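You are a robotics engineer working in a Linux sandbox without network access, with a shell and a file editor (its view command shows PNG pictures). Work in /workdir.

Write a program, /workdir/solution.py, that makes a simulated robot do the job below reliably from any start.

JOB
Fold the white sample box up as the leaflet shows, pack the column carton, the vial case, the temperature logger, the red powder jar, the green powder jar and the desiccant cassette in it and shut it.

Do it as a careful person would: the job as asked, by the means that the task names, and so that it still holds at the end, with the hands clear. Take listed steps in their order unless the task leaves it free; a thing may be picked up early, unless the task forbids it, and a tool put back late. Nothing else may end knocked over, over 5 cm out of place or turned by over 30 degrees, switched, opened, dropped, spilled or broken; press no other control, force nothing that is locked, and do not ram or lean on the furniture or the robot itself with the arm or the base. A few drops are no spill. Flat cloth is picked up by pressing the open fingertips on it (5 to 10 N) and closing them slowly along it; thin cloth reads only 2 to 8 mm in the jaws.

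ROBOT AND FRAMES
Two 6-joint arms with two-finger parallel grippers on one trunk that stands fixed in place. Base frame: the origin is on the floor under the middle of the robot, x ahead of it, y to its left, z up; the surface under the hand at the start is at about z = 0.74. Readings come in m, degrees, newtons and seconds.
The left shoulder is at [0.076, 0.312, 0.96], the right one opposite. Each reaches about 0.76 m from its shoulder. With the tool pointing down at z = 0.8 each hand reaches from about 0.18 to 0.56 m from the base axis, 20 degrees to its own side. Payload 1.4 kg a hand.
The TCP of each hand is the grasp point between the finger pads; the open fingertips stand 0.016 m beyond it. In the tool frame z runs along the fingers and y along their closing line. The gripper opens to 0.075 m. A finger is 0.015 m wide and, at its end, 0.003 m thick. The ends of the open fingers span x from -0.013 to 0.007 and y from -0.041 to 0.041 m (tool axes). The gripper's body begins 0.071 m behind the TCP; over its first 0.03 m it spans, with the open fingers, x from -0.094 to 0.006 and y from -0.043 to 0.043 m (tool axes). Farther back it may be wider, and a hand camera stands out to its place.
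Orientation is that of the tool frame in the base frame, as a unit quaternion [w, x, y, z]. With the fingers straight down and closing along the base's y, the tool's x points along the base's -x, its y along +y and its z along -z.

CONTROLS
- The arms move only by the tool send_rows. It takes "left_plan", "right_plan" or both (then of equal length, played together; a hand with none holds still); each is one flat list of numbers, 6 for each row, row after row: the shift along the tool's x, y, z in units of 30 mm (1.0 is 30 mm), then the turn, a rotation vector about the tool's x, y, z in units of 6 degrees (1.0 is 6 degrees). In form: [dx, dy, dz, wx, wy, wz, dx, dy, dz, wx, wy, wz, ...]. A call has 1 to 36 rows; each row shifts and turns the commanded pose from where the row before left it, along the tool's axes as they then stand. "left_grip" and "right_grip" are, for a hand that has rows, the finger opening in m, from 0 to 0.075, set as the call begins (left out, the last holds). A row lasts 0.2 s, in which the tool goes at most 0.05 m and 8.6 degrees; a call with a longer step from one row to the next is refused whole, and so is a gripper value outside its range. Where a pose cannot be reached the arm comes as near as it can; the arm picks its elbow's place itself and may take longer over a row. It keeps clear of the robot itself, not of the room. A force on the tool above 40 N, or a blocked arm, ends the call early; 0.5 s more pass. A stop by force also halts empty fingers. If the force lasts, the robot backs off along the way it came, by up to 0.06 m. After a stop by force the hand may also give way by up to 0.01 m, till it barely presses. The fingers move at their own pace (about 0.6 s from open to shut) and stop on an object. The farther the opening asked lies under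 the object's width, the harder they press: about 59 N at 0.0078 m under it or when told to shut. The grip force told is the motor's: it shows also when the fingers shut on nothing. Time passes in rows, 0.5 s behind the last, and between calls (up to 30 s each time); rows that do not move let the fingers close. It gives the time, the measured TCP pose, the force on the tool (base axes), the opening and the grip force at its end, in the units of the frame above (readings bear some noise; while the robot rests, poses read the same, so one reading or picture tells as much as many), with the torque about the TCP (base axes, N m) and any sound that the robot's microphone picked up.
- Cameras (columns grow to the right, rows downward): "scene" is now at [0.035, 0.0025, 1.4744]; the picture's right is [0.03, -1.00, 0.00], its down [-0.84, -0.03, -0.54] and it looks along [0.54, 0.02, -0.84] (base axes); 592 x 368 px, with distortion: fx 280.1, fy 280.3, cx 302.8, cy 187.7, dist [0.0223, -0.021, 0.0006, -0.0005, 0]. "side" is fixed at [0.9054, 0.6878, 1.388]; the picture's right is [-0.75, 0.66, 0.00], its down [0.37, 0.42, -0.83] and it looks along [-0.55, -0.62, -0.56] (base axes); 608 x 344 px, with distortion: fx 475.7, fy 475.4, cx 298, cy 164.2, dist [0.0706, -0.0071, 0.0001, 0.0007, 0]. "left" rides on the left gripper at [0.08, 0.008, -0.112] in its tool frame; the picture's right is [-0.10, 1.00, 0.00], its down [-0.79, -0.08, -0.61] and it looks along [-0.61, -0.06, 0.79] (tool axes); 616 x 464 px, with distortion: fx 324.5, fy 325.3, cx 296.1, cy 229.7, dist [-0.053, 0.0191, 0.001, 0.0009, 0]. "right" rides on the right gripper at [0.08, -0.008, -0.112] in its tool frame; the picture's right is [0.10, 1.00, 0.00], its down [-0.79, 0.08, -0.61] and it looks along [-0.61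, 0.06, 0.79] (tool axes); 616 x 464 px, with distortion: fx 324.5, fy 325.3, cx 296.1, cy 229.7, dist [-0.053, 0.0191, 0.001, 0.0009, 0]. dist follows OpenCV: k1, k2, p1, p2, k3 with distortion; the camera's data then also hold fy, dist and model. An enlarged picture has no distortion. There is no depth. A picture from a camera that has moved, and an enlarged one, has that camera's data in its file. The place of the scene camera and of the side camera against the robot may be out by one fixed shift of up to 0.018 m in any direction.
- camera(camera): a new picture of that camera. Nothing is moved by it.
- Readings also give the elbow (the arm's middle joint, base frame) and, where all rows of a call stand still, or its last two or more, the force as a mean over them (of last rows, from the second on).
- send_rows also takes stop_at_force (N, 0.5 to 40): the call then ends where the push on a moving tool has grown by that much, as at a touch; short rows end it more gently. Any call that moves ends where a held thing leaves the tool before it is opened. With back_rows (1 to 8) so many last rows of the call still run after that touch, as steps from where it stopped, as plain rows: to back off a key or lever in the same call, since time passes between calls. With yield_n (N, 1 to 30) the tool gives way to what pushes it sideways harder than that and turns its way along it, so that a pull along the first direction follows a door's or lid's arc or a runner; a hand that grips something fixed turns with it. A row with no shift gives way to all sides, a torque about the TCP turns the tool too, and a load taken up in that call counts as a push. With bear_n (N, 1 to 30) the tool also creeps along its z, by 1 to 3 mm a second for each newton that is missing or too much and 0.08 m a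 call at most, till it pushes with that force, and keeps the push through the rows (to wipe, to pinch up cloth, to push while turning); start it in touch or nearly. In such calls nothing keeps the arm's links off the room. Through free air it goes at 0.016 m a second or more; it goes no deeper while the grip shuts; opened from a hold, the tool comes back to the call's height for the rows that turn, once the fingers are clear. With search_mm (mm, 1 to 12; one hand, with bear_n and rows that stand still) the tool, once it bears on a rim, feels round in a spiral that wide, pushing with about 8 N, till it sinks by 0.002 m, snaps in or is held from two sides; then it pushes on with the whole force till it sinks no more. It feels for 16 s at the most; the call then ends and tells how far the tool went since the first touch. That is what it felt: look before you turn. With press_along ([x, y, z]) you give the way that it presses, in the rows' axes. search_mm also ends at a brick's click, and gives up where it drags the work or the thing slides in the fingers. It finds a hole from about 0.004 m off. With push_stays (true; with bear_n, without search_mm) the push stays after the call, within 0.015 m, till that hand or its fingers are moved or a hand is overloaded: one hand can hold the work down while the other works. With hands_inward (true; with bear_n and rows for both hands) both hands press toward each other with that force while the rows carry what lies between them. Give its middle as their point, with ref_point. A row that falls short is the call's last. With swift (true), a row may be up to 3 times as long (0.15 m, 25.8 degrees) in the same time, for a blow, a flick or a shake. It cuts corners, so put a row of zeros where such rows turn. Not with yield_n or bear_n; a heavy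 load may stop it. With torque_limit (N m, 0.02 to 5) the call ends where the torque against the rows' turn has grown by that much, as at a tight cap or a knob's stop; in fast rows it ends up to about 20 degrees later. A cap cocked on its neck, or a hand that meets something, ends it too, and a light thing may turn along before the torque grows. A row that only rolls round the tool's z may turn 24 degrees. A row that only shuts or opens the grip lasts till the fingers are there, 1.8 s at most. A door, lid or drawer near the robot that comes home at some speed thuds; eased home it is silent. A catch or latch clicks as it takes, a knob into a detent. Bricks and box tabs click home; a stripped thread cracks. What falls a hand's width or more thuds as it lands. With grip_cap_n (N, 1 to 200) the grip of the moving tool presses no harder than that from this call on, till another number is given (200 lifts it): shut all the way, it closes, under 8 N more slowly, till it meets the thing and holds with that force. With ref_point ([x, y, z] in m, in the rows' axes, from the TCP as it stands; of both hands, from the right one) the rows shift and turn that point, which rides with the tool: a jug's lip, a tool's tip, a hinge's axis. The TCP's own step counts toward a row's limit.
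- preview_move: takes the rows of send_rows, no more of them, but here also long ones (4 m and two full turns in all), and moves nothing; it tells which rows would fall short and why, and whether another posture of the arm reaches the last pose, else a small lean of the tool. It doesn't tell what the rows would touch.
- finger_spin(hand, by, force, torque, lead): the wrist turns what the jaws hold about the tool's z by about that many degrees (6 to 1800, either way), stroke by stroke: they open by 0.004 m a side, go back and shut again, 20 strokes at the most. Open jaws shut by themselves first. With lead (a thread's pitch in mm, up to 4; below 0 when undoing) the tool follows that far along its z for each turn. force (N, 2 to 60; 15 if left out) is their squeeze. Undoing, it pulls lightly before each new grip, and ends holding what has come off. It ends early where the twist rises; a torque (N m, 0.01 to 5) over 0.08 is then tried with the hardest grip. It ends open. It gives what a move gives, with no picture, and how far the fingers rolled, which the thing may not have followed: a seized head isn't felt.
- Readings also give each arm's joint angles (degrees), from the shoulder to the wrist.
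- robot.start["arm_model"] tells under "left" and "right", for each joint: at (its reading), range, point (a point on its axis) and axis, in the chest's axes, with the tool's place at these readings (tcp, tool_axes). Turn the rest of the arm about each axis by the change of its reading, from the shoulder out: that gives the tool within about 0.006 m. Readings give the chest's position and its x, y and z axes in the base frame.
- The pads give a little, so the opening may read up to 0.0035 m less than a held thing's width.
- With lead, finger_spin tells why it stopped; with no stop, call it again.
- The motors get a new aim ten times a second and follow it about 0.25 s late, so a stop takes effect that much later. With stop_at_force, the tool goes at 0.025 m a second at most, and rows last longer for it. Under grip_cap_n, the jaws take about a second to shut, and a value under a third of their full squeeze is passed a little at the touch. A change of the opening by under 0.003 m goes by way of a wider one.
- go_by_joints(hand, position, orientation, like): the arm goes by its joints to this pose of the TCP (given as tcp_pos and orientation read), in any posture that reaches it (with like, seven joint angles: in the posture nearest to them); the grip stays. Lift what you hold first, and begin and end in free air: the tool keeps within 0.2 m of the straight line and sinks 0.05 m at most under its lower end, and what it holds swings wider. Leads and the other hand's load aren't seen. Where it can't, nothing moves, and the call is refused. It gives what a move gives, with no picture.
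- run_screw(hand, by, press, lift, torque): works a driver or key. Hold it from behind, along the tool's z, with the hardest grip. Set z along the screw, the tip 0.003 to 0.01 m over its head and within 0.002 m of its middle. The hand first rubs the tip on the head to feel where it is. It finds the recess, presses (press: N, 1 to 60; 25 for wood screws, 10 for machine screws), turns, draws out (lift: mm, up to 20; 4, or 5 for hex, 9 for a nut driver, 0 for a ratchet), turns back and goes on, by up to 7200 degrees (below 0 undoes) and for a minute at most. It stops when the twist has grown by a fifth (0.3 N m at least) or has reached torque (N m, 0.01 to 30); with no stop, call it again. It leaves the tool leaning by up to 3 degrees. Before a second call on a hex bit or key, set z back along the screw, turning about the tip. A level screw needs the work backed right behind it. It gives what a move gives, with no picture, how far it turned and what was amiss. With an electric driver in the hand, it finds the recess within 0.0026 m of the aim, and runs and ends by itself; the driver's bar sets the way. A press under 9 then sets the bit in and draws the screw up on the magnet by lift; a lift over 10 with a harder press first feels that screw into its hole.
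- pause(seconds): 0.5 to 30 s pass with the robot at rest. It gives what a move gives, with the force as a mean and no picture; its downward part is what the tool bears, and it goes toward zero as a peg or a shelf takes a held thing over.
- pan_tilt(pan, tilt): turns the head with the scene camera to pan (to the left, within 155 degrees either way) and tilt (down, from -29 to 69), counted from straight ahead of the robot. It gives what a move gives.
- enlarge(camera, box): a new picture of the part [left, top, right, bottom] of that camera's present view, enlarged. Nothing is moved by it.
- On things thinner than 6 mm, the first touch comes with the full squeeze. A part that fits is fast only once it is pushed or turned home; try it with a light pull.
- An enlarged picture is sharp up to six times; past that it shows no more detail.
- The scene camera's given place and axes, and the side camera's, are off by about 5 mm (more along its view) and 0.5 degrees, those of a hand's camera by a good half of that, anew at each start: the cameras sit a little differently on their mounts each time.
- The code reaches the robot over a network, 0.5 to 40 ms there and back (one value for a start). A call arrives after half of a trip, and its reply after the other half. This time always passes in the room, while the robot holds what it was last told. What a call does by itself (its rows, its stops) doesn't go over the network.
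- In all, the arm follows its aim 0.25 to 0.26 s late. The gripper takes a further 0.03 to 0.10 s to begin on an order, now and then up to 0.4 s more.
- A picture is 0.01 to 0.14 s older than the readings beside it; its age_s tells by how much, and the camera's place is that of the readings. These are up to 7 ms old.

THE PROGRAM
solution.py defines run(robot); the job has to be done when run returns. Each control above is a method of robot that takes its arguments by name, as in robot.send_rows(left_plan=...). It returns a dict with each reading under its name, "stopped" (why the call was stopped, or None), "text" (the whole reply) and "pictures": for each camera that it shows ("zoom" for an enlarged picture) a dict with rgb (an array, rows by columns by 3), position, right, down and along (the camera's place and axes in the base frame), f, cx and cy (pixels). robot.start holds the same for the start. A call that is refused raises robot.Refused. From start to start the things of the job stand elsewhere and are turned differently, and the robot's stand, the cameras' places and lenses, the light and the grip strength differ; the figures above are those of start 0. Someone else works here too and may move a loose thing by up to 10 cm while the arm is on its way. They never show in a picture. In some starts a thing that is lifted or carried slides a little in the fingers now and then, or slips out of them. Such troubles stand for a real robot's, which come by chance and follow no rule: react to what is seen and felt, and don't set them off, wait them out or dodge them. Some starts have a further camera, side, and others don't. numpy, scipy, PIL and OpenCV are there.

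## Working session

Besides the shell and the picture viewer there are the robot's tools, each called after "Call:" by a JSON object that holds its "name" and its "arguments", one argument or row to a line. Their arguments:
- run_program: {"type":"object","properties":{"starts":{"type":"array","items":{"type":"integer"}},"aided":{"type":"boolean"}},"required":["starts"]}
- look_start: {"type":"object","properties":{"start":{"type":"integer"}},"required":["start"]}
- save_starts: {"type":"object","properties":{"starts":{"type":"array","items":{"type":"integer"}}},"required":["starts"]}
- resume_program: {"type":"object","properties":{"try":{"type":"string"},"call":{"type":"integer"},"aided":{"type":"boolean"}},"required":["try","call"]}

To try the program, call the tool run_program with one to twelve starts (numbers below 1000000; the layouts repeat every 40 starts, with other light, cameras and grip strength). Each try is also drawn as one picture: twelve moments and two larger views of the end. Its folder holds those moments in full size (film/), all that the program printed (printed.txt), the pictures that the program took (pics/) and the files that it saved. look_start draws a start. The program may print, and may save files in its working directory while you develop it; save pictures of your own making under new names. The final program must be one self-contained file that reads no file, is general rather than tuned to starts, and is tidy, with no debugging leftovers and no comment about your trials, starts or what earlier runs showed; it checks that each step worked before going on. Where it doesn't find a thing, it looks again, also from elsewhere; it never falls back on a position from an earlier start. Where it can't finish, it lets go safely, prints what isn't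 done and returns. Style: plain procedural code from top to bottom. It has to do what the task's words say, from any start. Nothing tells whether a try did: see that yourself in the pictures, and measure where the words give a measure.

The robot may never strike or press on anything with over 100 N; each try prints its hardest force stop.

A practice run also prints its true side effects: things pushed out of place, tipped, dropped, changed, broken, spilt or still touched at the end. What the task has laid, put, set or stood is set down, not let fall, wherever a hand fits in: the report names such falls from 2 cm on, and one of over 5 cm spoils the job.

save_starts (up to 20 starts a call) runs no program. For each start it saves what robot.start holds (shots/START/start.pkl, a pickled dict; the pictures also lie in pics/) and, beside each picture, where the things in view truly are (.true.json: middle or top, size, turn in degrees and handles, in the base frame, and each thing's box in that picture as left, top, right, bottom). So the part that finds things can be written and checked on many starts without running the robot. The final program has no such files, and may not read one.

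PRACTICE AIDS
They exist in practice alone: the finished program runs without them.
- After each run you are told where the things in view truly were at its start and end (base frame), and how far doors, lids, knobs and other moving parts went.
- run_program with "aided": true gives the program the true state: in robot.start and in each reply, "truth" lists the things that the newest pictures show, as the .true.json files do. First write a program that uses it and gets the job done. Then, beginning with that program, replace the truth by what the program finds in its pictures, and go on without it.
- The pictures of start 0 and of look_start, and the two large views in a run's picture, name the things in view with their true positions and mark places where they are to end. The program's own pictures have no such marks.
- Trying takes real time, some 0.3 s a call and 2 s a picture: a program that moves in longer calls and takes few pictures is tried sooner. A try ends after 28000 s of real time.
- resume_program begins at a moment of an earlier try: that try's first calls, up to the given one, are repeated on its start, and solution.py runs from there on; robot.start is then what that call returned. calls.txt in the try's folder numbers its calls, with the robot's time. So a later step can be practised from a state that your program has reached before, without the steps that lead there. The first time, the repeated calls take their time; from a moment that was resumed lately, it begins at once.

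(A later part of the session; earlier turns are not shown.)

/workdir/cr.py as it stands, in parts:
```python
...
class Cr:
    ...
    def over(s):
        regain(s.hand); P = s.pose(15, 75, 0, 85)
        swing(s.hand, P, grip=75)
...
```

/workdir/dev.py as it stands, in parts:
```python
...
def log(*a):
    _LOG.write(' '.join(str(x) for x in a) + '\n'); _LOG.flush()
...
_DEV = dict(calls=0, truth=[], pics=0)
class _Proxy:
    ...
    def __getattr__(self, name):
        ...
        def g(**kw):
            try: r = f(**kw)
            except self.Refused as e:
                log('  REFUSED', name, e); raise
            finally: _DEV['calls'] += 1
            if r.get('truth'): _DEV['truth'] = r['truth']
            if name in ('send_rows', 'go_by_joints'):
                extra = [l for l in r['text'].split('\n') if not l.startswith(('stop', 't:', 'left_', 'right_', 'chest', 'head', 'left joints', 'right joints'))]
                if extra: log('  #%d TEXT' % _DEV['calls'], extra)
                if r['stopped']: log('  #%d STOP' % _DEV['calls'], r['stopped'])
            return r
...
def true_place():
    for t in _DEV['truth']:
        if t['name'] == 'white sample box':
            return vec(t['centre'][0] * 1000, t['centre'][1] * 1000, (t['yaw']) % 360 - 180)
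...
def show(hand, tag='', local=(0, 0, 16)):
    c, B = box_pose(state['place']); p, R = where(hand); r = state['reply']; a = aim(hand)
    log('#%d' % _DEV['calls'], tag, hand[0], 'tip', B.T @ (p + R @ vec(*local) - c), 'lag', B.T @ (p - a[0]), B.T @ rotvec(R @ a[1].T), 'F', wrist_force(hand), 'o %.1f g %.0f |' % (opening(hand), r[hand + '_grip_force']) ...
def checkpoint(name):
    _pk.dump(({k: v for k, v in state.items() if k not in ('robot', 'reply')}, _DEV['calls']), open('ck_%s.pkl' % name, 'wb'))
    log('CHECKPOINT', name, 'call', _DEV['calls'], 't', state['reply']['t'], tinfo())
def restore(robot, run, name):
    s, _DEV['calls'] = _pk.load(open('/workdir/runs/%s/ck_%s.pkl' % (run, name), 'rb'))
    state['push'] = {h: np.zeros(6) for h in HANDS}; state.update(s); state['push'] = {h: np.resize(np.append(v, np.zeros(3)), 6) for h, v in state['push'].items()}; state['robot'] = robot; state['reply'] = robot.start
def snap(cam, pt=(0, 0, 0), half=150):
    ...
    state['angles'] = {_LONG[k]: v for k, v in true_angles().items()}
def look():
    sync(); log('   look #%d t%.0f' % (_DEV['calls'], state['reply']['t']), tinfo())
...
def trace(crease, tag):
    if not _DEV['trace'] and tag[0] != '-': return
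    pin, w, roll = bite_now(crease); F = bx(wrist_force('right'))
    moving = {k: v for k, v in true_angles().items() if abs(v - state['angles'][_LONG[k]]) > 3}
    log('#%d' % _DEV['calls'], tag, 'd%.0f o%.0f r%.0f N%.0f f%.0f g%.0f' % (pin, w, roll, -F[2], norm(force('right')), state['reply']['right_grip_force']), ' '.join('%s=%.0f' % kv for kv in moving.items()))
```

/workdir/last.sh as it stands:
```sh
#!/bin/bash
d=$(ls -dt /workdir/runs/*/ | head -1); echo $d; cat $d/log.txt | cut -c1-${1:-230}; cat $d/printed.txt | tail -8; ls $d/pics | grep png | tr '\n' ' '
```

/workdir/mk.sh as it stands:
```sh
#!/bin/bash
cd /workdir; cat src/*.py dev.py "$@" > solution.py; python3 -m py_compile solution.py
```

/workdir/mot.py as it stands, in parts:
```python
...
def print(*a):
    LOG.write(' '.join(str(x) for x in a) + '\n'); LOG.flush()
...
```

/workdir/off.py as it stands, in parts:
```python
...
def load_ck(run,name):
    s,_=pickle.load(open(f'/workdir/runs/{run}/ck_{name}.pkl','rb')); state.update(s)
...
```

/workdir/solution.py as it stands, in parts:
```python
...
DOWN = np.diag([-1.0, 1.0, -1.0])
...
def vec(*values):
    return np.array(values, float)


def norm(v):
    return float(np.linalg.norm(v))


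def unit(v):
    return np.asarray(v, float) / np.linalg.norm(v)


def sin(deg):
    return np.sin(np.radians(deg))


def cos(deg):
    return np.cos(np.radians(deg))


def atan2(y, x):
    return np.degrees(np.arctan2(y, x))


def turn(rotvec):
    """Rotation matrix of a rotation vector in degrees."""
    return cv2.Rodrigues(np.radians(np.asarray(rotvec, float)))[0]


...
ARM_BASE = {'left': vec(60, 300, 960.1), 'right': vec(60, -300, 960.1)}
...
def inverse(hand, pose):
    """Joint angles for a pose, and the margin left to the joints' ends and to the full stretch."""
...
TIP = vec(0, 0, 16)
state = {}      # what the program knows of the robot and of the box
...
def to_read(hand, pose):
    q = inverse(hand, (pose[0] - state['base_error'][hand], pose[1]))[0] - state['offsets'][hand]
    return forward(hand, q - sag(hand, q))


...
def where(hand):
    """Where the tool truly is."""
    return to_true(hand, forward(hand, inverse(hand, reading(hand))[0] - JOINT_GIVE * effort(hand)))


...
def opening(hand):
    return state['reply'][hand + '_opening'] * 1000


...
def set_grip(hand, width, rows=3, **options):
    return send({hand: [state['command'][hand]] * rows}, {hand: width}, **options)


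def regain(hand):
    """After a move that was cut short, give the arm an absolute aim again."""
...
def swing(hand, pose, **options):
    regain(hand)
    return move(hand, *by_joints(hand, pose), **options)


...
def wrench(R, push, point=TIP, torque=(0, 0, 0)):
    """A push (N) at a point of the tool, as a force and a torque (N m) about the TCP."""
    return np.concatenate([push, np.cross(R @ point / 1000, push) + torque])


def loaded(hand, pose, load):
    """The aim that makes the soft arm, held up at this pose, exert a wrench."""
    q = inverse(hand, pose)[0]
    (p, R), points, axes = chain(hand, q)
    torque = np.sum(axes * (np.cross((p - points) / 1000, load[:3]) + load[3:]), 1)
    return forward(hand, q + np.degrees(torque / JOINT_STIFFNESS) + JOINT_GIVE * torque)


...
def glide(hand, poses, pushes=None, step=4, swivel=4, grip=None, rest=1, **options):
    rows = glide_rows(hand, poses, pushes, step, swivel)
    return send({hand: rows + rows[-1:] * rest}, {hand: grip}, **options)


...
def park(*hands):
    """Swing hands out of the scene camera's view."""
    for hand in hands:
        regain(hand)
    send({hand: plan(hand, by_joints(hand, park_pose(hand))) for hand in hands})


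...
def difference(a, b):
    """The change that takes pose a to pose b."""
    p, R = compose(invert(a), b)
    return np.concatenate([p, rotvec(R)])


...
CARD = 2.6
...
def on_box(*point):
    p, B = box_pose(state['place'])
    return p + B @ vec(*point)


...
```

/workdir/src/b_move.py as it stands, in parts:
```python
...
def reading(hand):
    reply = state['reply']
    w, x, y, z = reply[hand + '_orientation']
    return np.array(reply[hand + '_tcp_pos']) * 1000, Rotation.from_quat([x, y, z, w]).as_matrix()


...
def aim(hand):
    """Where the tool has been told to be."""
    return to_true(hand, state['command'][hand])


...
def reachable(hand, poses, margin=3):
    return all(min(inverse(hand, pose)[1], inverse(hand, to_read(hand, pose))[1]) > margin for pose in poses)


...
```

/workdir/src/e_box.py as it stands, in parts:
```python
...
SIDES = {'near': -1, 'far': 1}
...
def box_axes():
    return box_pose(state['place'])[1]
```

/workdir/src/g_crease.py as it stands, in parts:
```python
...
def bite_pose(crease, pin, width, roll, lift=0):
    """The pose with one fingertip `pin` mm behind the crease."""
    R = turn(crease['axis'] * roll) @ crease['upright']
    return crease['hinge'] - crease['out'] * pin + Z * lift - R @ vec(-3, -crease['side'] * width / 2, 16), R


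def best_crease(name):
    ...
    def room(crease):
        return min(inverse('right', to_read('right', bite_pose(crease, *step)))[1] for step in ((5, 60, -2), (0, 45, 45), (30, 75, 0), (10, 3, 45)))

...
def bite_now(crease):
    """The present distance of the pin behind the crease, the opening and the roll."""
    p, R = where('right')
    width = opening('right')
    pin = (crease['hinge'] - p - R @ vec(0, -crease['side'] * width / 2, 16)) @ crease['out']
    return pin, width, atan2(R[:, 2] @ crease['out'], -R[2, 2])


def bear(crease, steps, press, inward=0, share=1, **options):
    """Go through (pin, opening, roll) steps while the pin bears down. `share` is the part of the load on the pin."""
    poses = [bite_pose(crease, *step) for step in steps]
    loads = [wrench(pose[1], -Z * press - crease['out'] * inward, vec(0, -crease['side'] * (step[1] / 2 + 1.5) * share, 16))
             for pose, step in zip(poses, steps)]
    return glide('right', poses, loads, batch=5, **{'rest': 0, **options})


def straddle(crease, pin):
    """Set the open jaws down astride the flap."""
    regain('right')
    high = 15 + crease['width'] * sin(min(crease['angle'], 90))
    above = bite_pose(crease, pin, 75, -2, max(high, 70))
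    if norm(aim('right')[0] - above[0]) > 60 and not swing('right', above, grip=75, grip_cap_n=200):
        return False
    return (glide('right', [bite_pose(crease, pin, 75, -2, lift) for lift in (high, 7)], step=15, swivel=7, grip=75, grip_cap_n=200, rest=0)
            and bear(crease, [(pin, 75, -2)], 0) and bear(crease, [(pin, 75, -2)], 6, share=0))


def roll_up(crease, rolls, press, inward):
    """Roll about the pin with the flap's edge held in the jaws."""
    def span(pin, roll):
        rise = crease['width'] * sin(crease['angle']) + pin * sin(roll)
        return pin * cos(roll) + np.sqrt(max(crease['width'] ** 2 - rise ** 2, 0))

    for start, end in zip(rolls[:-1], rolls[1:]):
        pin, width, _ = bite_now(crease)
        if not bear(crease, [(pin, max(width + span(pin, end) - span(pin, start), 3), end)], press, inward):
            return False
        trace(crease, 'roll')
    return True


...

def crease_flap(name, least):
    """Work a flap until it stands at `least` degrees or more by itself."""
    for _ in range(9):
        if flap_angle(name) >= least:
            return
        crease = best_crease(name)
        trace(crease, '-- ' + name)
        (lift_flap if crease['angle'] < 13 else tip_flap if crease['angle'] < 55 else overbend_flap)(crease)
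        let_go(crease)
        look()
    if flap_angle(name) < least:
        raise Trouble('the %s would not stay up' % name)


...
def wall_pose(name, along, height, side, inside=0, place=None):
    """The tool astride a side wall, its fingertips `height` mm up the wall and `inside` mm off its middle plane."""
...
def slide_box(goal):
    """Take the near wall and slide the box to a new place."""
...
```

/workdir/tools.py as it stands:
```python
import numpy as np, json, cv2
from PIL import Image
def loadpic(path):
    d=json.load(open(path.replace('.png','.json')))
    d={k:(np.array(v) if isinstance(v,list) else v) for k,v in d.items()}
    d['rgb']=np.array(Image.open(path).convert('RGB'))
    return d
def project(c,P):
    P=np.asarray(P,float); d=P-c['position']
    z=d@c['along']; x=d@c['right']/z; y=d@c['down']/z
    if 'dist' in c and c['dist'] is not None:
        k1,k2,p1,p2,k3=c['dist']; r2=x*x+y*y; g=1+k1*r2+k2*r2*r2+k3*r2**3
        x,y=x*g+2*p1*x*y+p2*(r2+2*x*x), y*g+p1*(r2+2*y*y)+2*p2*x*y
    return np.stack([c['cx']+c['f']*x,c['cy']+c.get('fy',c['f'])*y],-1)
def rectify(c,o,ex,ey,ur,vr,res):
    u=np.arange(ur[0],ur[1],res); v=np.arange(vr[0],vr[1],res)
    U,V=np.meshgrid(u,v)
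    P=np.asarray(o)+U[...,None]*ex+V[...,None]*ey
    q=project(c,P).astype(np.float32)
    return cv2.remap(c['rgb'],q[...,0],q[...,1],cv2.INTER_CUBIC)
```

```bash
cd /workdir
python3 - <<'E'
s=open('src/g_crease.py').read()
a=s.index('def bear('); b=s.index('def straddle(')
s=s[:a]+'''def bear(crease, steps, press, inward=0.28, share=1, **options):
    """Go through (pin, opening, roll) steps while the pin bears down, as hard as the soft arm allows.
    `inward` is the push away from the flap and `share` the load on the pin, both as parts of the whole."""
    poses, loads = [bite_pose(crease, *step) for step in steps], []
    for pose, step in zip(poses, steps):
        load = wrench(pose[1], -Z - crease['out'] * inward, vec(0, -crease['side'] * (step[1] / 2 + 1.5) * share, 16))
        lag = difference(pose, loaded('right', pose, load * 20))
        loads.append(load * min(press, 20 * 135 / norm(lag[:3]), 20 * 25 / norm(lag[3:])))
    return glide('right', poses, loads, **{'rest': 0, **options})


'''+s[b:]
s=s.replace("and bear(crease, [(pin, 75, -2)], 0) and bear(crease, [(pin, 75, -2)], 6, share=0))","and bear(crease, [(pin, 75, -2)], 6, 0, 0, step=3))")
a=s.index('def roll_up('); b=s.index('def crease_flap(')
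s=s[:a]+'''def roll_up(crease, rolls, press, squeezes):
    """Roll about the pin with the flap's edge held in the jaws."""
    def span(pin, roll):
        rise = crease['width'] * sin(crease['angle']) + pin * sin(roll)
        return pin * cos(roll) + np.sqrt(max(crease['width'] ** 2 - rise ** 2, 0))

    for start, end, squeeze in zip(rolls[:-1], rolls[1:], squeezes):
        pin, width, _ = bite_now(crease)
        steps = [(pin, max(width + span(pin, roll) - span(pin, start), 3), roll) for roll in np.linspace(start, end, 4)[1:]]
        if not bear(crease, steps, press, grip_cap_n=squeeze):
            return False
        trace(crease, 'roll')
    return True


def draw_over(crease, roll, press, last, squeeze):
    """Close the rolled jaws step by step, so that the free finger draws the flap over."""
    for _ in range(5):
        pin, width, _ = bite_now(crease)
        if width < last + 4:
            break
        goal = max(width - 18, last)
        if not bear(crease, [(pin, goal, roll)], press, rest=1, grip=goal, grip_cap_n=squeeze):
            return
        trace(crease, 'draw')
        if opening('right') > width - 3:
            break


def let_go(crease):
    pin, width, roll = bite_now(crease)
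    if width < 60 and not state['lost']['right']:
        bear(crease, [(pin, 75, roll)], 10, 0, step=9, grip=75, grip_cap_n=200)
    glide('right', [bite_pose(crease, pin, 75, roll, 3), bite_pose(crease, pin, 75, roll * 0.6, 25), bite_pose(crease, min(pin, 25), 75, 0, 80)],
          step=14, swivel=7, grip=75, grip_cap_n=200, rest=0)
    regain('right')


def lift_flap(crease):
    """Raise a flap that lies flat."""
    pin = 68 - crease['width'] * cos(crease['angle'])
    if straddle(crease, pin) and bear(crease, [(pin, 68, -2)], 6, 0, 0, grip=0, grip_cap_n=5, rest=3):
        pin, width, _ = bite_now(crease)
        if bear(crease, [(pin, width, -2.5)], 24, share=0.5) and set_grip('right', 0, rows=2, grip_cap_n=17):
            trace(crease, 'firm')
            roll_up(crease, (-2, 20, 42), 24, (17, 12))


def tip_flap(crease):
    """Turn a partly raised flap over."""
    pin = 69 - crease['width'] * cos(crease['angle']) - 1.3 * sin(crease['angle'])
    if (straddle(crease, pin) and bear(crease, [(pin, 75, -2)], 22, share=0.8)
            and bear(crease, [(pin, 67, -2)], 22, share=0.8, grip=0, grip_cap_n=12, rest=2) and roll_up(crease, (-2, 15, 32), 22, (12, 12))):
        draw_over(crease, 32, 22, 8, 14)


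def overbend_flap(crease):
    """Bend a standing flap far over, so that it springs back to upright."""
    pin = min(69 - crease['width'] * cos(crease['angle']) - 1.3 * sin(crease['angle']), crease['width'] + 3)
    if straddle(crease, pin) and bear(crease, [(pin, 75, -2), (pin, 75, 28)], 14, 0, swivel=6):
        draw_over(crease, 28, 20, 16, 20)


'''+s[b:]
s=s.replace('''        return min(inverse('right', to_read('right', bite_pose(crease, *step)))[1] for step in ((5, 60, -2), (0, 45, 45), (30, 75, 0), (10, 3, 45)))''',
'''        steps = (5, 60, -2), (15, 55, 42), (45, 75, 0), (25, 8, 32), (20, 75, 0, 80)
        return min(inverse('right', to_read('right', bite_pose(crease, *step)))[1] for step in steps)''')
s+='''

def drag_box(by):
    """Slide the box a little way with the fingertips pressed on its bottom."""
    R = turn(Z * atan2(*(on_box(0, 0, 0) - ARM_BASE['right'])[1::-1])) @ DOWN
    start = on_box(0, 0, CARD) - by / 2 - R @ TIP
    if (swing('right', (start + Z * 60, R), grip=75, grip_cap_n=200)
            and glide('right', [(start + Z * 8, R), (start, R)], [np.zeros(3), -Z * 5], step=12)):
        glide('right', [(start + by * t, R) for t in (0.1, 1.1)], -Z * 5 + unit(by) * 2, step=6)
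    p, R = where('right')
    glide('right', [(p + Z * 3, R), (p + Z * 70, R)], step=20, rest=0)
    regain('right')
    look()
'''
open('src/g_crease.py','w').write(s)
E
cat > e17.py <<'E'
def run(robot):
    robot = _Proxy(robot); restore(robot, '008_start17', 'cal'); look()
    drag_box(vec(-45, 0, 0))
    crease_flap('near wall', 74); checkpoint('near')
    slide_box(vec(370, -180, 0)); checkpoint('slid')
    crease_flap('far wall', 74); checkpoint('far')
    park('right'); snap('scene', (0, -70, 20), 220)
E
sed -i 's/^def look():/def _unused(): pass\ndef look():/' dev.py
cat >> dev.py <<'E'
def guarded(f):
    def run(robot):
        try: f(robot)
        except Exception as e:
            import traceback; log(traceback.format_exc()[-700:])
    return run
E
echo 'run = guarded(run)' > g.py; sed -i 's/"\$@" > solution.py/"$@" g.py > solution.py/' mk.sh; ./mk.sh e17.py
```

```text
(no output)
```

Call:
{"name": "resume_program", "arguments": {
  "try": "008_start17",
  "call": 34,
  "aided": true
}}

```text
start 17: the program ran to its end; ended at 243 s after 103 calls; force stops 1, the hardest at 40 N; side effects: none; picture: runs/030_start17/film.png
truly, at the start (base frame, m): white sample box middle [0.433, -0.177, 0.741], turned 175.0 degrees; column carton middle [0.537, 0.143, 0.754], turned -93.0 degrees; white sample box inside top [0.433, -0.178, 0.743], turned 175.0 degrees; vial case middle [0.471, 0.191, 0.754], turned -102.0 degrees; temperature logger middle [0.462, 0.098, 0.752], turned -16.0 degrees; red powder jar middle [0.4, 0.206, 0.754], turned -96.0 degrees; green powder jar middle [0.39, 0.107, 0.754], turned -96.0 degrees; desiccant cassette middle [0.338, 0.162, 0.753], turned -101.0 degrees; steel sample tray middle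 [0.437, 0.152, 0.746], turned -96.0 degrees; white sample box right front ear middle [0.317, -0.054, 0.741], turned to -0.0 degrees (shut 90.0, open 0.0); white sample box right side middle [0.307, -0.166, 0.741], turned to 0.0 degrees (shut 90.0, open 0.0); white sample box inner wall middle [0.446, -0.012, 0.741], turned to -0.0 degrees (shut 90.0, open 0.0); white sample box wall top middle [0.444, -0.039, 0.741], turned to -0.0 degrees (shut 90.0, open 0.0); white sample box front wall middle [0.442, -0.066, 0.741], turned to -0.0 degrees (shut 90.0, open 0.0); white sample box right back ear middle [0.299, -0.276, 0.741], turned to 0.0 degrees (shut 90.0, open 0.0); white sample box back wall middle [0.424, -0.287, 0.741], turned to -0.0 degrees (shut 90.0, open 0.0)
truly, at the end (base frame, m): white sample box middle [0.271, -0.197, 0.741], turned -169.0 degrees; column carton middle [0.537, 0.143, 0.754], turned -93.0 degrees; white sample box inside top [0.271, -0.199, 0.743], turned -169.0 degrees; vial case middle [0.471, 0.191, 0.754], turned -102.0 degrees; temperature logger middle [0.462, 0.098, 0.752], turned -16.0 degrees; red powder jar middle [0.4, 0.206, 0.754], turned -96.0 degrees; green powder jar middle [0.39, 0.107, 0.754], turned -96.0 degrees; desiccant cassette middle [0.338, 0.162, 0.753], turned -101.0 degrees; white sample box right lid wing middle [0.198, -0.434, 0.742], turned to 0.0 degrees (shut 90.0, open 0.0); white sample box right back ear middle [0.188, -0.325, 0.765], turned to 1.0 degrees (shut 90.0, open 0.0); white sample box lid flap middle [0.33, -0.509, 0.741], turned to 0.0 degrees (shut 90.0, open 0.0); white sample box lid middle [0.311, -0.409, 0.742], turned to -0.0 degrees (shut 90.0, open 0.0); white sample box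 back wall middle [0.292, -0.306, 0.742], turned to 0.0 degrees (shut 90.0, open 0.0); white sample box right side middle [0.167, -0.217, 0.765], turned to 79.1 degrees (shut 90.0, open 0.0); white sample box left lid wing middle [0.426, -0.391, 0.742], turned to 0.1 degrees (shut 90.0, open 0.0); folded teal scrub top middle [0.468, 0.636, 0.769], turned -89.0 degrees
truly, parts that move: white sample box right front ear turns from 90 (shut) to 0 (open) degrees: -0 at the start, -13.4 to 0.4 on the way, 0.4 at the end; white sample box right side turns from 90 (shut) to 0 (open) degrees: 0 at the start, 0 to 142.5 on the way, 79.1 at the end; white sample box inner wall turns from 90 (shut) to 0 (open) degrees: -0 at the start, -0 to -0 on the way, -0 at the end; white sample box wall top turns from 90 (shut) to 0 (open) degrees: -0 at the start, -0.1 to -0 on the way, -0.1 at the end; white sample box front wall turns from 90 (shut) to 0 (open) degrees: -0 at the start, -0 to 0.6 on the way, 0.6 at the end; white sample box right back ear turns from 90 (shut) to 0 (open) degrees: 0 at the start, -13.6 to 1.1 on the way, 1 at the end; white sample box back wall turns from 90 (shut) to 0 (open) degrees: -0 at the start, -0.4 to 0.2 on the way, 0 at the end; white sample box right lid wing turns from 90 (shut) to 0 (open) degrees: 0 at the start, 0 to 0 on the way, 0 at the end
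```

```bash
cd /workdir && ./last.sh 110 2>/dev/null
```

```text
/workdir/runs/030_start17/
   look #34 t66  box [ 433. -177.   -5.]
   look #38 t76  box [ 405. -177.   -3.]
#38 -- near wall d121 o75 r-0 N-3 f1 g0 
#44 firm d10 o60 r-2 N26 f25 g14 
#45 roll d9 o58 r20 N27 f26 g14 nS=28
#46 roll d6 o36 r41 N23 f16 g0 nS=22
   look #48 t94 nS=22 box [ 406. -176.   -3.]
#48 -- near wall d4 o74 r-0 N-1 f1 g0 
#53 roll d17 o58 r15 N25 f25 g11 nS=46
#54 roll d14 o47 r32 N24 f27 g3 nS=76
#55 draw d13 o32 r33 N26 f29 g0 nS=98
#56 draw d13 o14 r32 N26 f26 g0 nS=121
#57 draw d11 o10 r33 N26 f25 g7 nS=126
   look #59 t112 nS=66 box [ 408. -176.   -3.]
#59 -- near wall d9 o74 r0 N-1 f1 g0 
#63 draw d38 o55 r29 N24 f23 g0 nS=96
#64 draw d38 o36 r28 N24 f24 g0 nS=119
#65 draw d29 o20 r31 N24 f21 g7 nS=141 nFE=-9 nBE=-9
   look #67 t126 nS=73 box [ 408. -176.   -3.]
#67 -- near wall d25 o75 r0 N-3 f1 g0 
#71 draw d43 o56 r29 N23 f23 g0 nS=100
#72 draw d43 o37 r28 N23 f22 g0 nS=125
#73 draw d34 o21 r31 N24 f21 g7 nS=142 nFE=-12 nBE=-12
#74 draw d28 o17 r30 N24 f20 g7 nS=142 nFE=-13 nBE=-14
   look #76 t141 nS=80 nBE=1 box [ 410. -176.   -4.]
CHECKPOINT near call 76 t 141.2 nS=80 nBE=1 box [ 410. -176.   -4.]
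   look #85 t154 nS=80 nBE=1 box [ 370. -182.   -1.]
CHECKPOINT slid call 85 t 154.0 nS=80 nBE=1 box [ 370. -182.   -1.]
#85 -- far wall d239 o40 r10 N-8 f0 g0 
#91 firm d18 o63 r-3 N26 f27 g16 
  #92 STOP stopped in row 7 (right hand): the force on the tool passed its limit at 40 N (the readings are fro
   look #94 t168 nS~80 fS=9 nBE~1 box [ 367. -183.    0.]
#94 -- far wall d12 o74 r-2 N0 f2 g0 
#99 firm d15 o58 r-3 N27 f27 g15 
#100 roll d11 o50 r20 N17 f20 g6 fS=35
  #101 STOP stopped in row 6 (right hand): the arm was blocked; the commanded pose is now the measured one
   look #103 t183 nS~80 fS=22 nBE~1 box [ 361. -183.    0.]
#103 -- far wall d4 o75 r-2 N1 f2 g0 
#108 roll d27 o63 r15 N20 f24 g8 fS=52
  #109 STOP stopped in row 6 (right hand): the arm was blocked (hand on something outside); the commanded pose
   look #111 t196 nS~80 fS=37 nBE~1 box [ 341. -186.    2.]
#111 -- far wall d3 o75 r-3 N1 f1 g0 
#116 roll d32 o31 r14 N20 f23 g9 fS=106
  #117 STOP stopped in row 6 (right hand): the arm was blocked (hand on something outside); the commanded pose
   look #119 t209 nS~80 fS=68 fFE=-1 nBE~1 fBE=-1 box [ 329. -185.    4.]
#119 -- far wall d17 o75 r-5 N0 f1 g0 
#123 draw d56 o59 r29 N17 f22 g0 fS=101
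#124 draw d55 o41 r29 N17 f18 g0 fS=125
  #125 STOP stopped in row 4 (right hand): the arm was blocked (hand on something outside); the commanded pose
   look #127 t223 nS~80 fS=73 nBE~1 box [ 294. -191.    8.]
#127 -- far wall d4 o75 r-5 N1 f0 g0 
#131 draw d56 o55 r28 N18 f20 g0 fS=104
#132 draw d57 o36 r28 N18 f19 g0 fS=132
#133 draw d56 o19 r29 N20 f18 g7 fS=141 fFE=-9 fBE=-9
   look #135 t237 nS=79 fS=77 nBE~1 box [ 271. -197.   11.]
CHECKPOINT far call 135 t 237.2 nS=79 fS=77 nBE~1 box [ 271. -197.   11.]
168_zoom.png 
```

```bash
cd /workdir && python3 - <<'E'
s=open('src/g_crease.py').read()
s=s.replace("20 * 135 / norm(lag[:3]), 20 * 25 / norm(lag[3:])","20 * 118 / norm(lag[:3]), 20 * 23 / norm(lag[3:])")
s=s.replace("return glide('right', poses, loads, **{'rest': 0, **options})","return glide('right', poses, loads, **{'rest': 0, 'swivel': 3, **options})")
s=s.replace("if not bear(crease, steps, press, grip_cap_n=squeeze):","if not bear(crease, steps, press, grip_cap_n=squeeze, rest=1):")
s=s.replace("roll_up(crease, (-2, 20, 42), 24, (17, 12))","roll_up(crease, (-2, 16, 34), 24, (16, 13))")
s=s.replace("rest=1, grip=goal, grip_cap_n=squeeze):","rest=1 if goal > last else dwell, grip=goal, grip_cap_n=squeeze):")
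s=s.replace("def draw_over(crease, roll, press, last, squeeze):","def draw_over(crease, roll, press, last, squeeze, dwell):")
s=s.replace("draw_over(crease, 32, 22, 8, 14)","draw_over(crease, 32, 22, 14, 13, 1)").replace("draw_over(crease, 28, 20, 16, 20)","draw_over(crease, 26, 20, 20, 14, 10)")
s=s.replace("(pin, 75, 28)], 14, 0, swivel=6)","(pin, 75, 26)], 14, 0, swivel=6)")
s=s.replace("""grip=75, grip_cap_n=200)
    glide('right', [bite_pose(crease, pin, 75, roll, 3)""","""grip=75, grip_cap_n=200)
        trace(crease, 'open')
    glide('right', [bite_pose(crease, pin, 75, roll, 3)""")
open('src/g_crease.py','w').write(s)
s=open('dev.py').read()
s=s.replace("""' '.join('%s=%.0f' % kv for kv in moving.items()))""","""'lag%.0f' % norm(state['command']['right'][0] - reading('right')[0]), ' '.join('%s=%.0f' % kv for kv in moving.items()), '' if true_place() is None else 'b%.0f' % ((true_place() - state['place'])[:2] @ crease['out'][:2]))""")
s=s.replace("log('  #%d STOP' % _DEV['calls'], r['stopped'])","log('  #%d STOP' % _DEV['calls'], r['stopped'][11:70], 'of', len(kw.get('right_plan') or kw.get('left_plan') or []) // 6)")
open('dev.py','w').write(s)
E
cat > e17.py <<'E'
def run(robot):
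    robot = _Proxy(robot); restore(robot, '030_start17', 'slid'); look()
    crease_flap('far wall', 74); checkpoint('far')
    crease_flap('far wing', 74); checkpoint('farwing')
E
./mk.sh e17.py
```

```text
(no output)
```

Call:
{"name": "resume_program", "arguments": {
  "try": "030_start17",
  "call": 85,
  "aided": true
}}

```text
start 17: the program ran to its end; ended at 279 s after 70 calls; force stops 0; side effects: none; picture: runs/031_start17/film.png
truly, at the start (base frame, m): white sample box middle [0.433, -0.177, 0.741], turned 175.0 degrees; column carton middle [0.537, 0.143, 0.754], turned -93.0 degrees; white sample box inside top [0.433, -0.178, 0.743], turned 175.0 degrees; vial case middle [0.471, 0.191, 0.754], turned -102.0 degrees; temperature logger middle [0.462, 0.098, 0.752], turned -16.0 degrees; red powder jar middle [0.4, 0.206, 0.754], turned -96.0 degrees; green powder jar middle [0.39, 0.107, 0.754], turned -96.0 degrees; desiccant cassette middle [0.338, 0.162, 0.753], turned -101.0 degrees; steel sample tray middle [0.437, 0.152, 0.746], turned -96.0 degrees; white sample box right front ear middle [0.317, -0.054, 0.741], turned to -0.0 degrees (shut 90.0, open 0.0); white sample box right side middle [0.307, -0.166, 0.741], turned to 0.0 degrees (shut 90.0, open 0.0); white sample box inner wall middle [0.446, -0.012, 0.741], turned to -0.0 degrees (shut 90.0, open 0.0); white sample box wall top middle [0.444, -0.039, 0.741], turned to -0.0 degrees (shut 90.0, open 0.0); white sample box front wall middle [0.442, -0.066, 0.741], turned to -0.0 degrees (shut 90.0, open 0.0); white sample box right back ear middle [0.299, -0.276, 0.741], turned to 0.0 degrees (shut 90.0, open 0.0); white sample box back wall middle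 [0.424, -0.287, 0.741], turned to -0.0 degrees (shut 90.0, open 0.0)
truly, at the end (base frame, m): white sample box middle [0.299, -0.185, 0.742], turned -176.0 degrees; column carton middle [0.537, 0.143, 0.754], turned -93.0 degrees; white sample box inside top [0.299, -0.187, 0.743], turned -176.0 degrees; vial case middle [0.471, 0.191, 0.754], turned -102.0 degrees; temperature logger middle [0.462, 0.098, 0.752], turned -16.0 degrees; red powder jar middle [0.4, 0.206, 0.754], turned -96.0 degrees; green powder jar middle [0.39, 0.107, 0.754], turned -96.0 degrees; desiccant cassette middle [0.338, 0.162, 0.753], turned -101.0 degrees; white sample box left lid wing middle [0.415, -0.397, 0.76], turned to 80.6 degrees (shut 90.0, open 0.0); white sample box left back ear middle [0.414, -0.287, 0.765], turned to 0.2 degrees (shut 90.0, open 0.0); white sample box lid middle [0.315, -0.401, 0.741], turned to 0.0 degrees (shut 90.0, open 0.0); white sample box lid flap middle [0.322, -0.502, 0.742], turned to 0.3 degrees (shut 90.0, open 0.0); white sample box back wall middle [0.307, -0.296, 0.742], turned to -0.0 degrees (shut 90.0, open 0.0); white sample box left side middle [0.406, -0.177, 0.765], turned to 74.6 degrees (shut 90.0, open 0.0); white sample box right lid wing middle [0.199, -0.412, 0.742], turned to 0.0 degrees (shut 90.0, open 0.0); white sample box right back ear middle [0.201, -0.303, 0.765], turned to 1.0 degrees (shut 90.0, open 0.0)
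truly, parts that move: white sample box right front ear turns from 90 (shut) to 0 (open) degrees: -0 at the start, -13.4 to 0.4 on the way, 0.4 at the end; white sample box right side turns from 90 (shut) to 0 (open) degrees: 0 at the start, 0 to 142.5 on the way, 79.2 at the end; white sample box inner wall turns from 90 (shut) to 0 (open) degrees: -0 at the start, -0 to -0 on the way, -0 at the end; white sample box wall top turns from 90 (shut) to 0 (open) degrees: -0 at the start, -0.1 to -0 on the way, -0.1 at the end; white sample box front wall turns from 90 (shut) to 0 (open) degrees: -0 at the start, -0 to 0.5 on the way, 0.2 at the end; white sample box right back ear turns from 90 (shut) to 0 (open) degrees: 0 at the start, -13.6 to 1.1 on the way, 1 at the end; white sample box back wall turns from 90 (shut) to 0 (open) degrees: -0 at the start, -0.4 to 0.1 on the way, -0 at the end; white sample box right lid wing turns from 90 (shut) to 0 (open) degrees: 0 at the start, 0 to 0 on the way, 0 at the end
```

```bash
cd /workdir && ./last.sh 110 2>/dev/null
```

```text
/workdir/runs/031_start17/
   look #85 t154 nS=80 nBE=1 box [ 370. -182.   -1.]
#85 -- far wall d239 o40 r10 N-8 f0 g0 lag6  b0
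#91 firm d17 o62 r-3 N26 f28 g14 lag112  b0
#92 roll d15 o58 r16 N17 f20 g10 lag115 fS=24 b0
#93 roll d12 o29 r32 N11 f14 g0 lag104 fS=9 b-2
#94 open d9 o74 r33 N10 f6 g0 lag51 fS=9 b-3
   look #95 t171 nS~80 fS=9 nBE~1 box [ 367. -182.    0.]
#95 -- far wall d8 o75 r0 N2 f3 g0 lag4  b-0
#100 firm d14 o55 r-3 N27 f26 g14 lag112  b-4
#101 roll d8 o44 r17 N16 f18 g15 lag115 fS=29 b-8
#102 roll d10 o44 r34 N13 f17 g12 lag115 fS=46 b-8
#103 open d8 o74 r35 N8 f7 g0 lag50 fS=18 b-10
   look #104 t188 nS~80 fS=18 nBE~1 box [ 357. -183.    1.]
#104 -- far wall d-1 o75 r1 N0 f2 g0 lag4  b-0
#109 roll d25 o64 r15 N18 f22 g8 lag115 fS=47 b2
  #110 STOP row 7 (right hand): the arm was blocked (hand on something  of 7
   look #112 t201 nS~80 fS=31 nBE~1 box [ 345. -185.    2.]
#112 -- far wall d9 o75 r-2 N1 f1 g0 lag2  b-0
#117 roll d29 o29 r13 N18 f20 g0 lag105 fS=99 b-0
  #118 STOP row 8 (right hand): the arm was blocked (hand on something  of 8
   look #120 t215 nS~79 fS=67 nBE~1 fBE=-1 box [ 340. -183.    3.]
#120 -- far wall d15 o75 r-4 N1 f1 g0 lag1  b-0
#124 draw d54 o56 r26 N16 f18 g0 lag115 fS=102 b-0
#125 draw d52 o38 r27 N16 f15 g0 lag115 fS=130 b-0
  #126 STOP row 4 (right hand): the arm was blocked (hand on something  of 4
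   look #128 t228 nS~79 fS=75 nBE~1 box [ 309. -186.    6.]
CHECKPOINT far call 128 t 228.1 nS~79 fS=75 nBE~1 box [ 309. -186.    6.]
#128 -- far wing d-71 o75 r-4 N1 f1 g0 lag1  b-0
#134 firm d27 o61 r-3 N25 f27 g13 lag97  b1
#135 roll d24 o56 r17 N17 f23 g11 lag116 fW=30 b1
#136 roll d23 o0 r30 N13 f13 g40 lag91 fW=12 b1
#137 open d21 o74 r30 N9 f6 g0 lag39 fW=12 b-1
   look #138 t250 nS~79 fS=75 nBE=1 fW=12 box [ 308. -187.    6.]
#138 -- far wing d22 o75 r-0 N2 f1 g0 lag3  b-0
#143 firm d29 o62 r-3 N26 f27 g14 lag97  b-0
#144 roll d26 o55 r17 N18 f20 g9 lag116 fW=44 b-0
#145 roll d23 o40 r34 N14 f14 g5 lag111 fW=57 b-6
#146 open d21 o74 r35 N8 f8 g0 lag41 fW=28 b-9
   look #147 t265 nS~79 fS=75 nBE=1 fW=28 box [ 299. -185.    4.]
#147 -- far wing d7 o75 r-0 N1 f2 g0 lag4  b-0
#152 roll d38 o51 r15 N19 f24 g0 lag106 fW=78 b1
#153 roll d36 o12 r32 N16 f17 g16 lag105 fW=160 b1
#154 open d34 o74 r32 N12 f7 g0 lag37 fW=81 b-0
   look #155 t279 nS~79 fS=75 nBE=1 fW=81 box [ 299. -185.    4.]
CHECKPOINT farwing call 155 t 278.8 nS~79 fS=75 nBE=1 fW=81 box [ 299. -185.    4.]
```

```bash
cd /workdir
python3 - <<'E'
s=open('src/g_crease.py').read()
s=s.replace("""    poses, loads = [bite_pose(crease, *step) for step in steps], []
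""","""    poses, loads = [bite_pose(crease, *step) for step in steps], []
    twist = 20 if crease['out'] @ unit(crease['hinge'] - ARM_BASE['right']) > 0.3 else 24
""").replace("20 * 23 / norm(lag[3:])","20 * twist / norm(lag[3:])")
s=s.replace("roll_up(crease, (-2, 16, 34), 24, (16, 13))","roll_up(crease, (-2, 16, 34), 24)").replace("roll_up(crease, (-2, 15, 32), 22, (12, 12))","roll_up(crease, (-2, 15, 30), 22)")
s=s.replace("def roll_up(crease, rolls, press, squeezes):","def roll_up(crease, rolls, press):").replace("for start, end, squeeze in zip(rolls[:-1], rolls[1:], squeezes):","for start, end in zip(rolls[:-1], rolls[1:]):").replace("press, grip_cap_n=squeeze, rest=1):","press, rest=1):")
s=s.replace("rows=2, grip_cap_n=17)","rows=2, grip_cap_n=16)").replace("draw_over(crease, 32, 22, 14, 13, 1)","draw_over(crease, 30, 22, 14, 13, 1)")
open('src/g_crease.py','w').write(s)
E
cat > src/h_ears.py <<'E'


# ---------------------------------------------------------------- holding the blank down, and the ears

def radial_pose(hand, point, lean):
    """The fingertips at a point, the tool's top leaning toward the arm's base."""
    R = turn(Z * atan2(*(point - ARM_BASE[hand])[1::-1])) @ turn(-Y * lean) @ DOWN
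    return point - R @ vec(3, 0, 16), R


def hold_down(hand, point, press):
    """Press the open fingertips on the card and keep them there."""
    for lean in (0, 10, 20, 28, 35):
        above, on = radial_pose(hand, point + Z * 75, lean), radial_pose(hand, point, lean)
        if reachable(hand, [above, on], 15):
            break
    return (swing(hand, above, grip=60, grip_cap_n=200)
            and glide(hand, [(on[0] + Z * 8, on[1]), on, on], [np.zeros(3), np.zeros(3), -Z * press], step=12))


def lift_off(hand, by=80):
    p, R = where(hand)
    glide(hand, [(p + Z * 2, R), (p + Z * by, R)], step=20, rest=0)
    regain(hand)


def fold_ear(side, end):
    """Sweep an ear round its crease with one finger and pinch it against its wall."""
    name, way = side + ' wall', {'front': 1, 'back': -1}[end]

    def pose(inside, beyond, height=24):
        """`inside` is the inner pad's distance from the wall, `beyond` the leading edge's from the crease."""
        return wall_pose(name, way * (83.1 + beyond + 6), height, way * SIDES[side], inside - 24)

    arc = [pose(36 * sin(angle) - 9 * max(cos(angle), 0), 36 * cos(angle)) for angle in range(0, 151, 15)]
    if (swing('right', pose(-16, 36, 85), grip=48, grip_cap_n=200)
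            and glide('right', [pose(-16, 36)], step=15, rest=0)):
        for part in (arc[:3], arc[3:6], arc[6:9], arc[9:]):
            glide('right', part, step=7); show('right', 'arc')
        glide('right', [pose(25.5, -31)], grip=0, grip_cap_n=20, rest=8); show('right', 'pinch')
    p, R = aim('right')
    glide('right', [(p, R), (p - R[:, 2] * 60, R)], step=12, grip=30, grip_cap_n=200, rest=0)
    regain('right')
E
cat > e19.py <<'E'
def run(robot):
    robot = _Proxy(robot); restore(robot, '031_start17', 'far'); look()
    slide_box(vec(370, -180, 0)); checkpoint('walls')
    for side, end, spot in (('near', 'front', (60, 160)), ('far', 'front', (-60, 160)), ('far', 'back', (0, 110)), ('near', 'back', None)):
        if spot:
            hold_down('left', on_box(*spot, CARD), 15); show('left', 'hold')
        fold_ear(side, end); look()
        if end == 'front': lift_off('left')
        if side == 'near' and end == 'front': snap('side', (0, 60, 30), 170)
    lift_off('left'); checkpoint('ears')
    park('left', 'right'); snap('scene', (0, -30, 20), 170)
E
./mk.sh e19.py
cat > a11.py <<'E'
from off import *
load_ck('031_start17','far'); state['place']=vec(370,-180,0)
for side in SIDES:
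    for way in (1,-1):
        P=[wall_pose(side+' wall',way*(89+b),h,way*SIDES[side],a-24) for a,b,h in ((-16,36,85),(-16,36,24),(36,0,24),(25,-31,24))]
        print(side,way,(box_axes().T@P[0][1][:,0]),[round(inverse('right',to_read('right',p))[1]) for p in P],inverse('right',P[1])[0])
E
python3 a11.py
```

```text
near 1 [ 0. -1.  0.] [53, 50, 48, 40] [ 65.7  27.  123.8  24.8  99.7 -24.7]
near -1 [0. 1. 0.] [13, 5, 14, 12] [-20.7  -6.3 167.5   8.8  86.2  69.6]
far 1 [ 0. -1.  0.] [-7, -1, 9, 11] [ 29.9  85.8  13.8  93.5  82.6 -61. ]
far -1 [0. 1. 0.] [-4, 14, 25, 24] [-5.6 74.3 36.3 84.4 91.5 84.6]
```

```bash
cd /workdir && python3 - <<'E'
s=open('src/h_ears.py').read()
a=s.index('def fold_ear(')
s=s[:a]+'''def ear_pose(side, way, inside, beyond, height=16):
    """The upright tool astride a side wall: `inside` is the inner pad's distance from the wall, `beyond` its leading edge's from the ear's crease."""
    wall = 101.5 + 30 / np.tan(np.radians(state['angles'][side + ' wall']))
    R = box_axes() @ turn(Z * 90 * way) @ DOWN
    return on_box(SIDES[side] * (wall - inside + 26), way * (89 + beyond), height) - R @ TIP, R


def fold_ear(side, end):
    """Sweep an ear round its crease with one finger and pinch it against its wall."""
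    way = {'front': 1, 'back': -1}[end]
    arc = [ear_pose(side, way, 36 * sin(angle) - 9 * max(cos(angle), 0), 36 * cos(angle)) for angle in range(0, 151, 15)]
    if (swing('right', ear_pose(side, way, -19, 36, 85), grip=52, grip_cap_n=200)
            and glide('right', [ear_pose(side, way, -19, 36)], step=15, rest=0)):
        for part in (arc[:3], arc[3:6], arc[6:9], arc[9:]):
            glide('right', part, step=7); show('right', 'arc')
        glide('right', [ear_pose(side, way, 27.5, -31)], grip=0, grip_cap_n=20, rest=8); show('right', 'pinch')
    p, R = aim('right')
    glide('right', [(p, R), (p + Z * 65, R)], step=12, grip=30, grip_cap_n=200, rest=0)
    regain('right')
'''
open('src/h_ears.py','w').write(s)
E
cat > a11.py <<'E'
from off import *
load_ck('031_start17','far')
for place in ((370,-180,0),(350,-180,0),(420,-180,0),(350,-80,0),(350,-280,0),(400,-180,20)):
  state['place']=vec(*place)
  print(place,[(side,way,min(round(inverse('right',to_read('right',ear_pose(side,way,a,b,h)))[1]) for a,b,h in ((-19,36,85),(-19,36,16),(36,0,16),(25,-31,16)))) for side in SIDES for way in (1,-1)])
print(box_axes().T@ear_pose('far',1,0,0)[1][:,0])
E
python3 a11.py; sed -i 's/vec(370, -180, 0)/vec(355, -180, 0)/' e19.py; ./mk.sh e19.py
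```

```text
(370, -180, 0) [('near', 1, 46), ('near', -1, 13), ('far', 1, 0), ('far', -1, 26)]
(350, -180, 0) [('near', 1, 43), ('near', -1, 9), ('far', 1, 6), ('far', -1, 26)]
(420, -180, 0) [('near', 1, 44), ('near', -1, 24), ('far', 1, 0), ('far', -1, 18)]
(350, -80, 0) [('near', 1, 37), ('near', -1, -7), ('far', 1, 0), ('far', -1, 11)]
(350, -280, 0) [('near', 1, 26), ('near', -1, 21), ('far', 1, 27), ('far', -1, 30)]
(400, -180, 20) [('near', 1, 38), ('near', -1, 37), ('far', 1, 0), ('far', -1, 0)]
[-0. -1.  0.]
```

Call:
{"name": "resume_program", "arguments": {
  "try": "031_start17",
  "call": 128,
  "aided": true
}}

```text
start 17: the program ran to its end; ended at 268 s after 28 calls; force stops 0; side effects: none; picture: runs/032_start17/film.png
truly, at the start (base frame, m): white sample box middle [0.433, -0.177, 0.741], turned 175.0 degrees; column carton middle [0.537, 0.143, 0.754], turned -93.0 degrees; white sample box inside top [0.433, -0.178, 0.743], turned 175.0 degrees; vial case middle [0.471, 0.191, 0.754], turned -102.0 degrees; temperature logger middle [0.462, 0.098, 0.752], turned -16.0 degrees; red powder jar middle [0.4, 0.206, 0.754], turned -96.0 degrees; green powder jar middle [0.39, 0.107, 0.754], turned -96.0 degrees; desiccant cassette middle [0.338, 0.162, 0.753], turned -101.0 degrees; steel sample tray middle [0.437, 0.152, 0.746], turned -96.0 degrees; white sample box right front ear middle [0.317, -0.054, 0.741], turned to -0.0 degrees (shut 90.0, open 0.0); white sample box right side middle [0.307, -0.166, 0.741], turned to 0.0 degrees (shut 90.0, open 0.0); white sample box inner wall middle [0.446, -0.012, 0.741], turned to -0.0 degrees (shut 90.0, open 0.0); white sample box wall top middle [0.444, -0.039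, 0.741], turned to -0.0 degrees (shut 90.0, open 0.0); white sample box front wall middle [0.442, -0.066, 0.741], turned to -0.0 degrees (shut 90.0, open 0.0); white sample box right back ear middle [0.299, -0.276, 0.741], turned to 0.0 degrees (shut 90.0, open 0.0); white sample box back wall middle [0.424, -0.287, 0.741], turned to -0.0 degrees (shut 90.0, open 0.0)
truly, at the end (base frame, m): white sample box middle [0.309, -0.186, 0.742], turned -174.0 degrees; column carton middle [0.537, 0.143, 0.754], turned -93.0 degrees; white sample box inside top [0.31, -0.188, 0.743], turned -174.0 degrees; vial case middle [0.471, 0.191, 0.754], turned -102.0 degrees; temperature logger middle [0.462, 0.098, 0.752], turned -16.0 degrees; red powder jar middle [0.4, 0.206, 0.754], turned -96.0 degrees; green powder jar middle [0.39, 0.107, 0.754], turned -96.0 degrees; desiccant cassette middle [0.338, 0.162, 0.753], turned -101.0 degrees; white sample box right lid wing middle [0.218, -0.417, 0.742], turned to 0.0 degrees (shut 90.0, open 0.0); white sample box lid flap middle [0.343, -0.502, 0.741], turned to 0.0 degrees (shut 90.0, open 0.0); white sample box right back ear middle [0.216, -0.307, 0.765], turned to 1.0 degrees (shut 90.0, open 0.0); white sample box lid middle [0.333, -0.401, 0.741], turned to 0.0 degrees (shut 90.0, open 0.0); white sample box back wall middle [0.321, -0.297, 0.741], turned to 0.0 degrees (shut 90.0, open 0.0); folded teal scrub top middle [0.468, 0.636, 0.769], turned -89.0 degrees; white sample box right side middle [0.204, -0.198, 0.765], turned to 79.2 degrees (shut 90.0, open 0.0); folded teal scrub top middle [0.485, 0.641, 0.749], turned -91.0 degrees
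truly, parts that move: white sample box right front ear turns from 90 (shut) to 0 (open) degrees: -0 at the start, -0 to 0.4 on the way, 0.4 at the end; white sample box right side turns from 90 (shut) to 0 (open) degrees: 0 at the start, 0 to 80 on the way, 79.2 at the end; white sample box inner wall turns from 90 (shut) to 0 (open) degrees: -0 at the start, -0 to 0.2 on the way, 0.2 at the end; white sample box wall top turns from 90 (shut) to 0 (open) degrees: -0 at the start, -0.1 to -0 on the way, -0.1 at the end; white sample box front wall turns from 90 (shut) to 0 (open) degrees: -0 at the start, -0.1 to 0.5 on the way, -0.1 at the end; white sample box right back ear turns from 90 (shut) to 0 (open) degrees: 0 at the start, 0 to 1.1 on the way, 1 at the end; white sample box back wall turns from 90 (shut) to 0 (open) degrees: -0 at the start, -0.2 to 0.1 on the way, 0 at the end; white sample box right lid wing turns from 90 (shut) to 0 (open) degrees: 0 at the start, 0 to 0 on the way, 0 at the end
```

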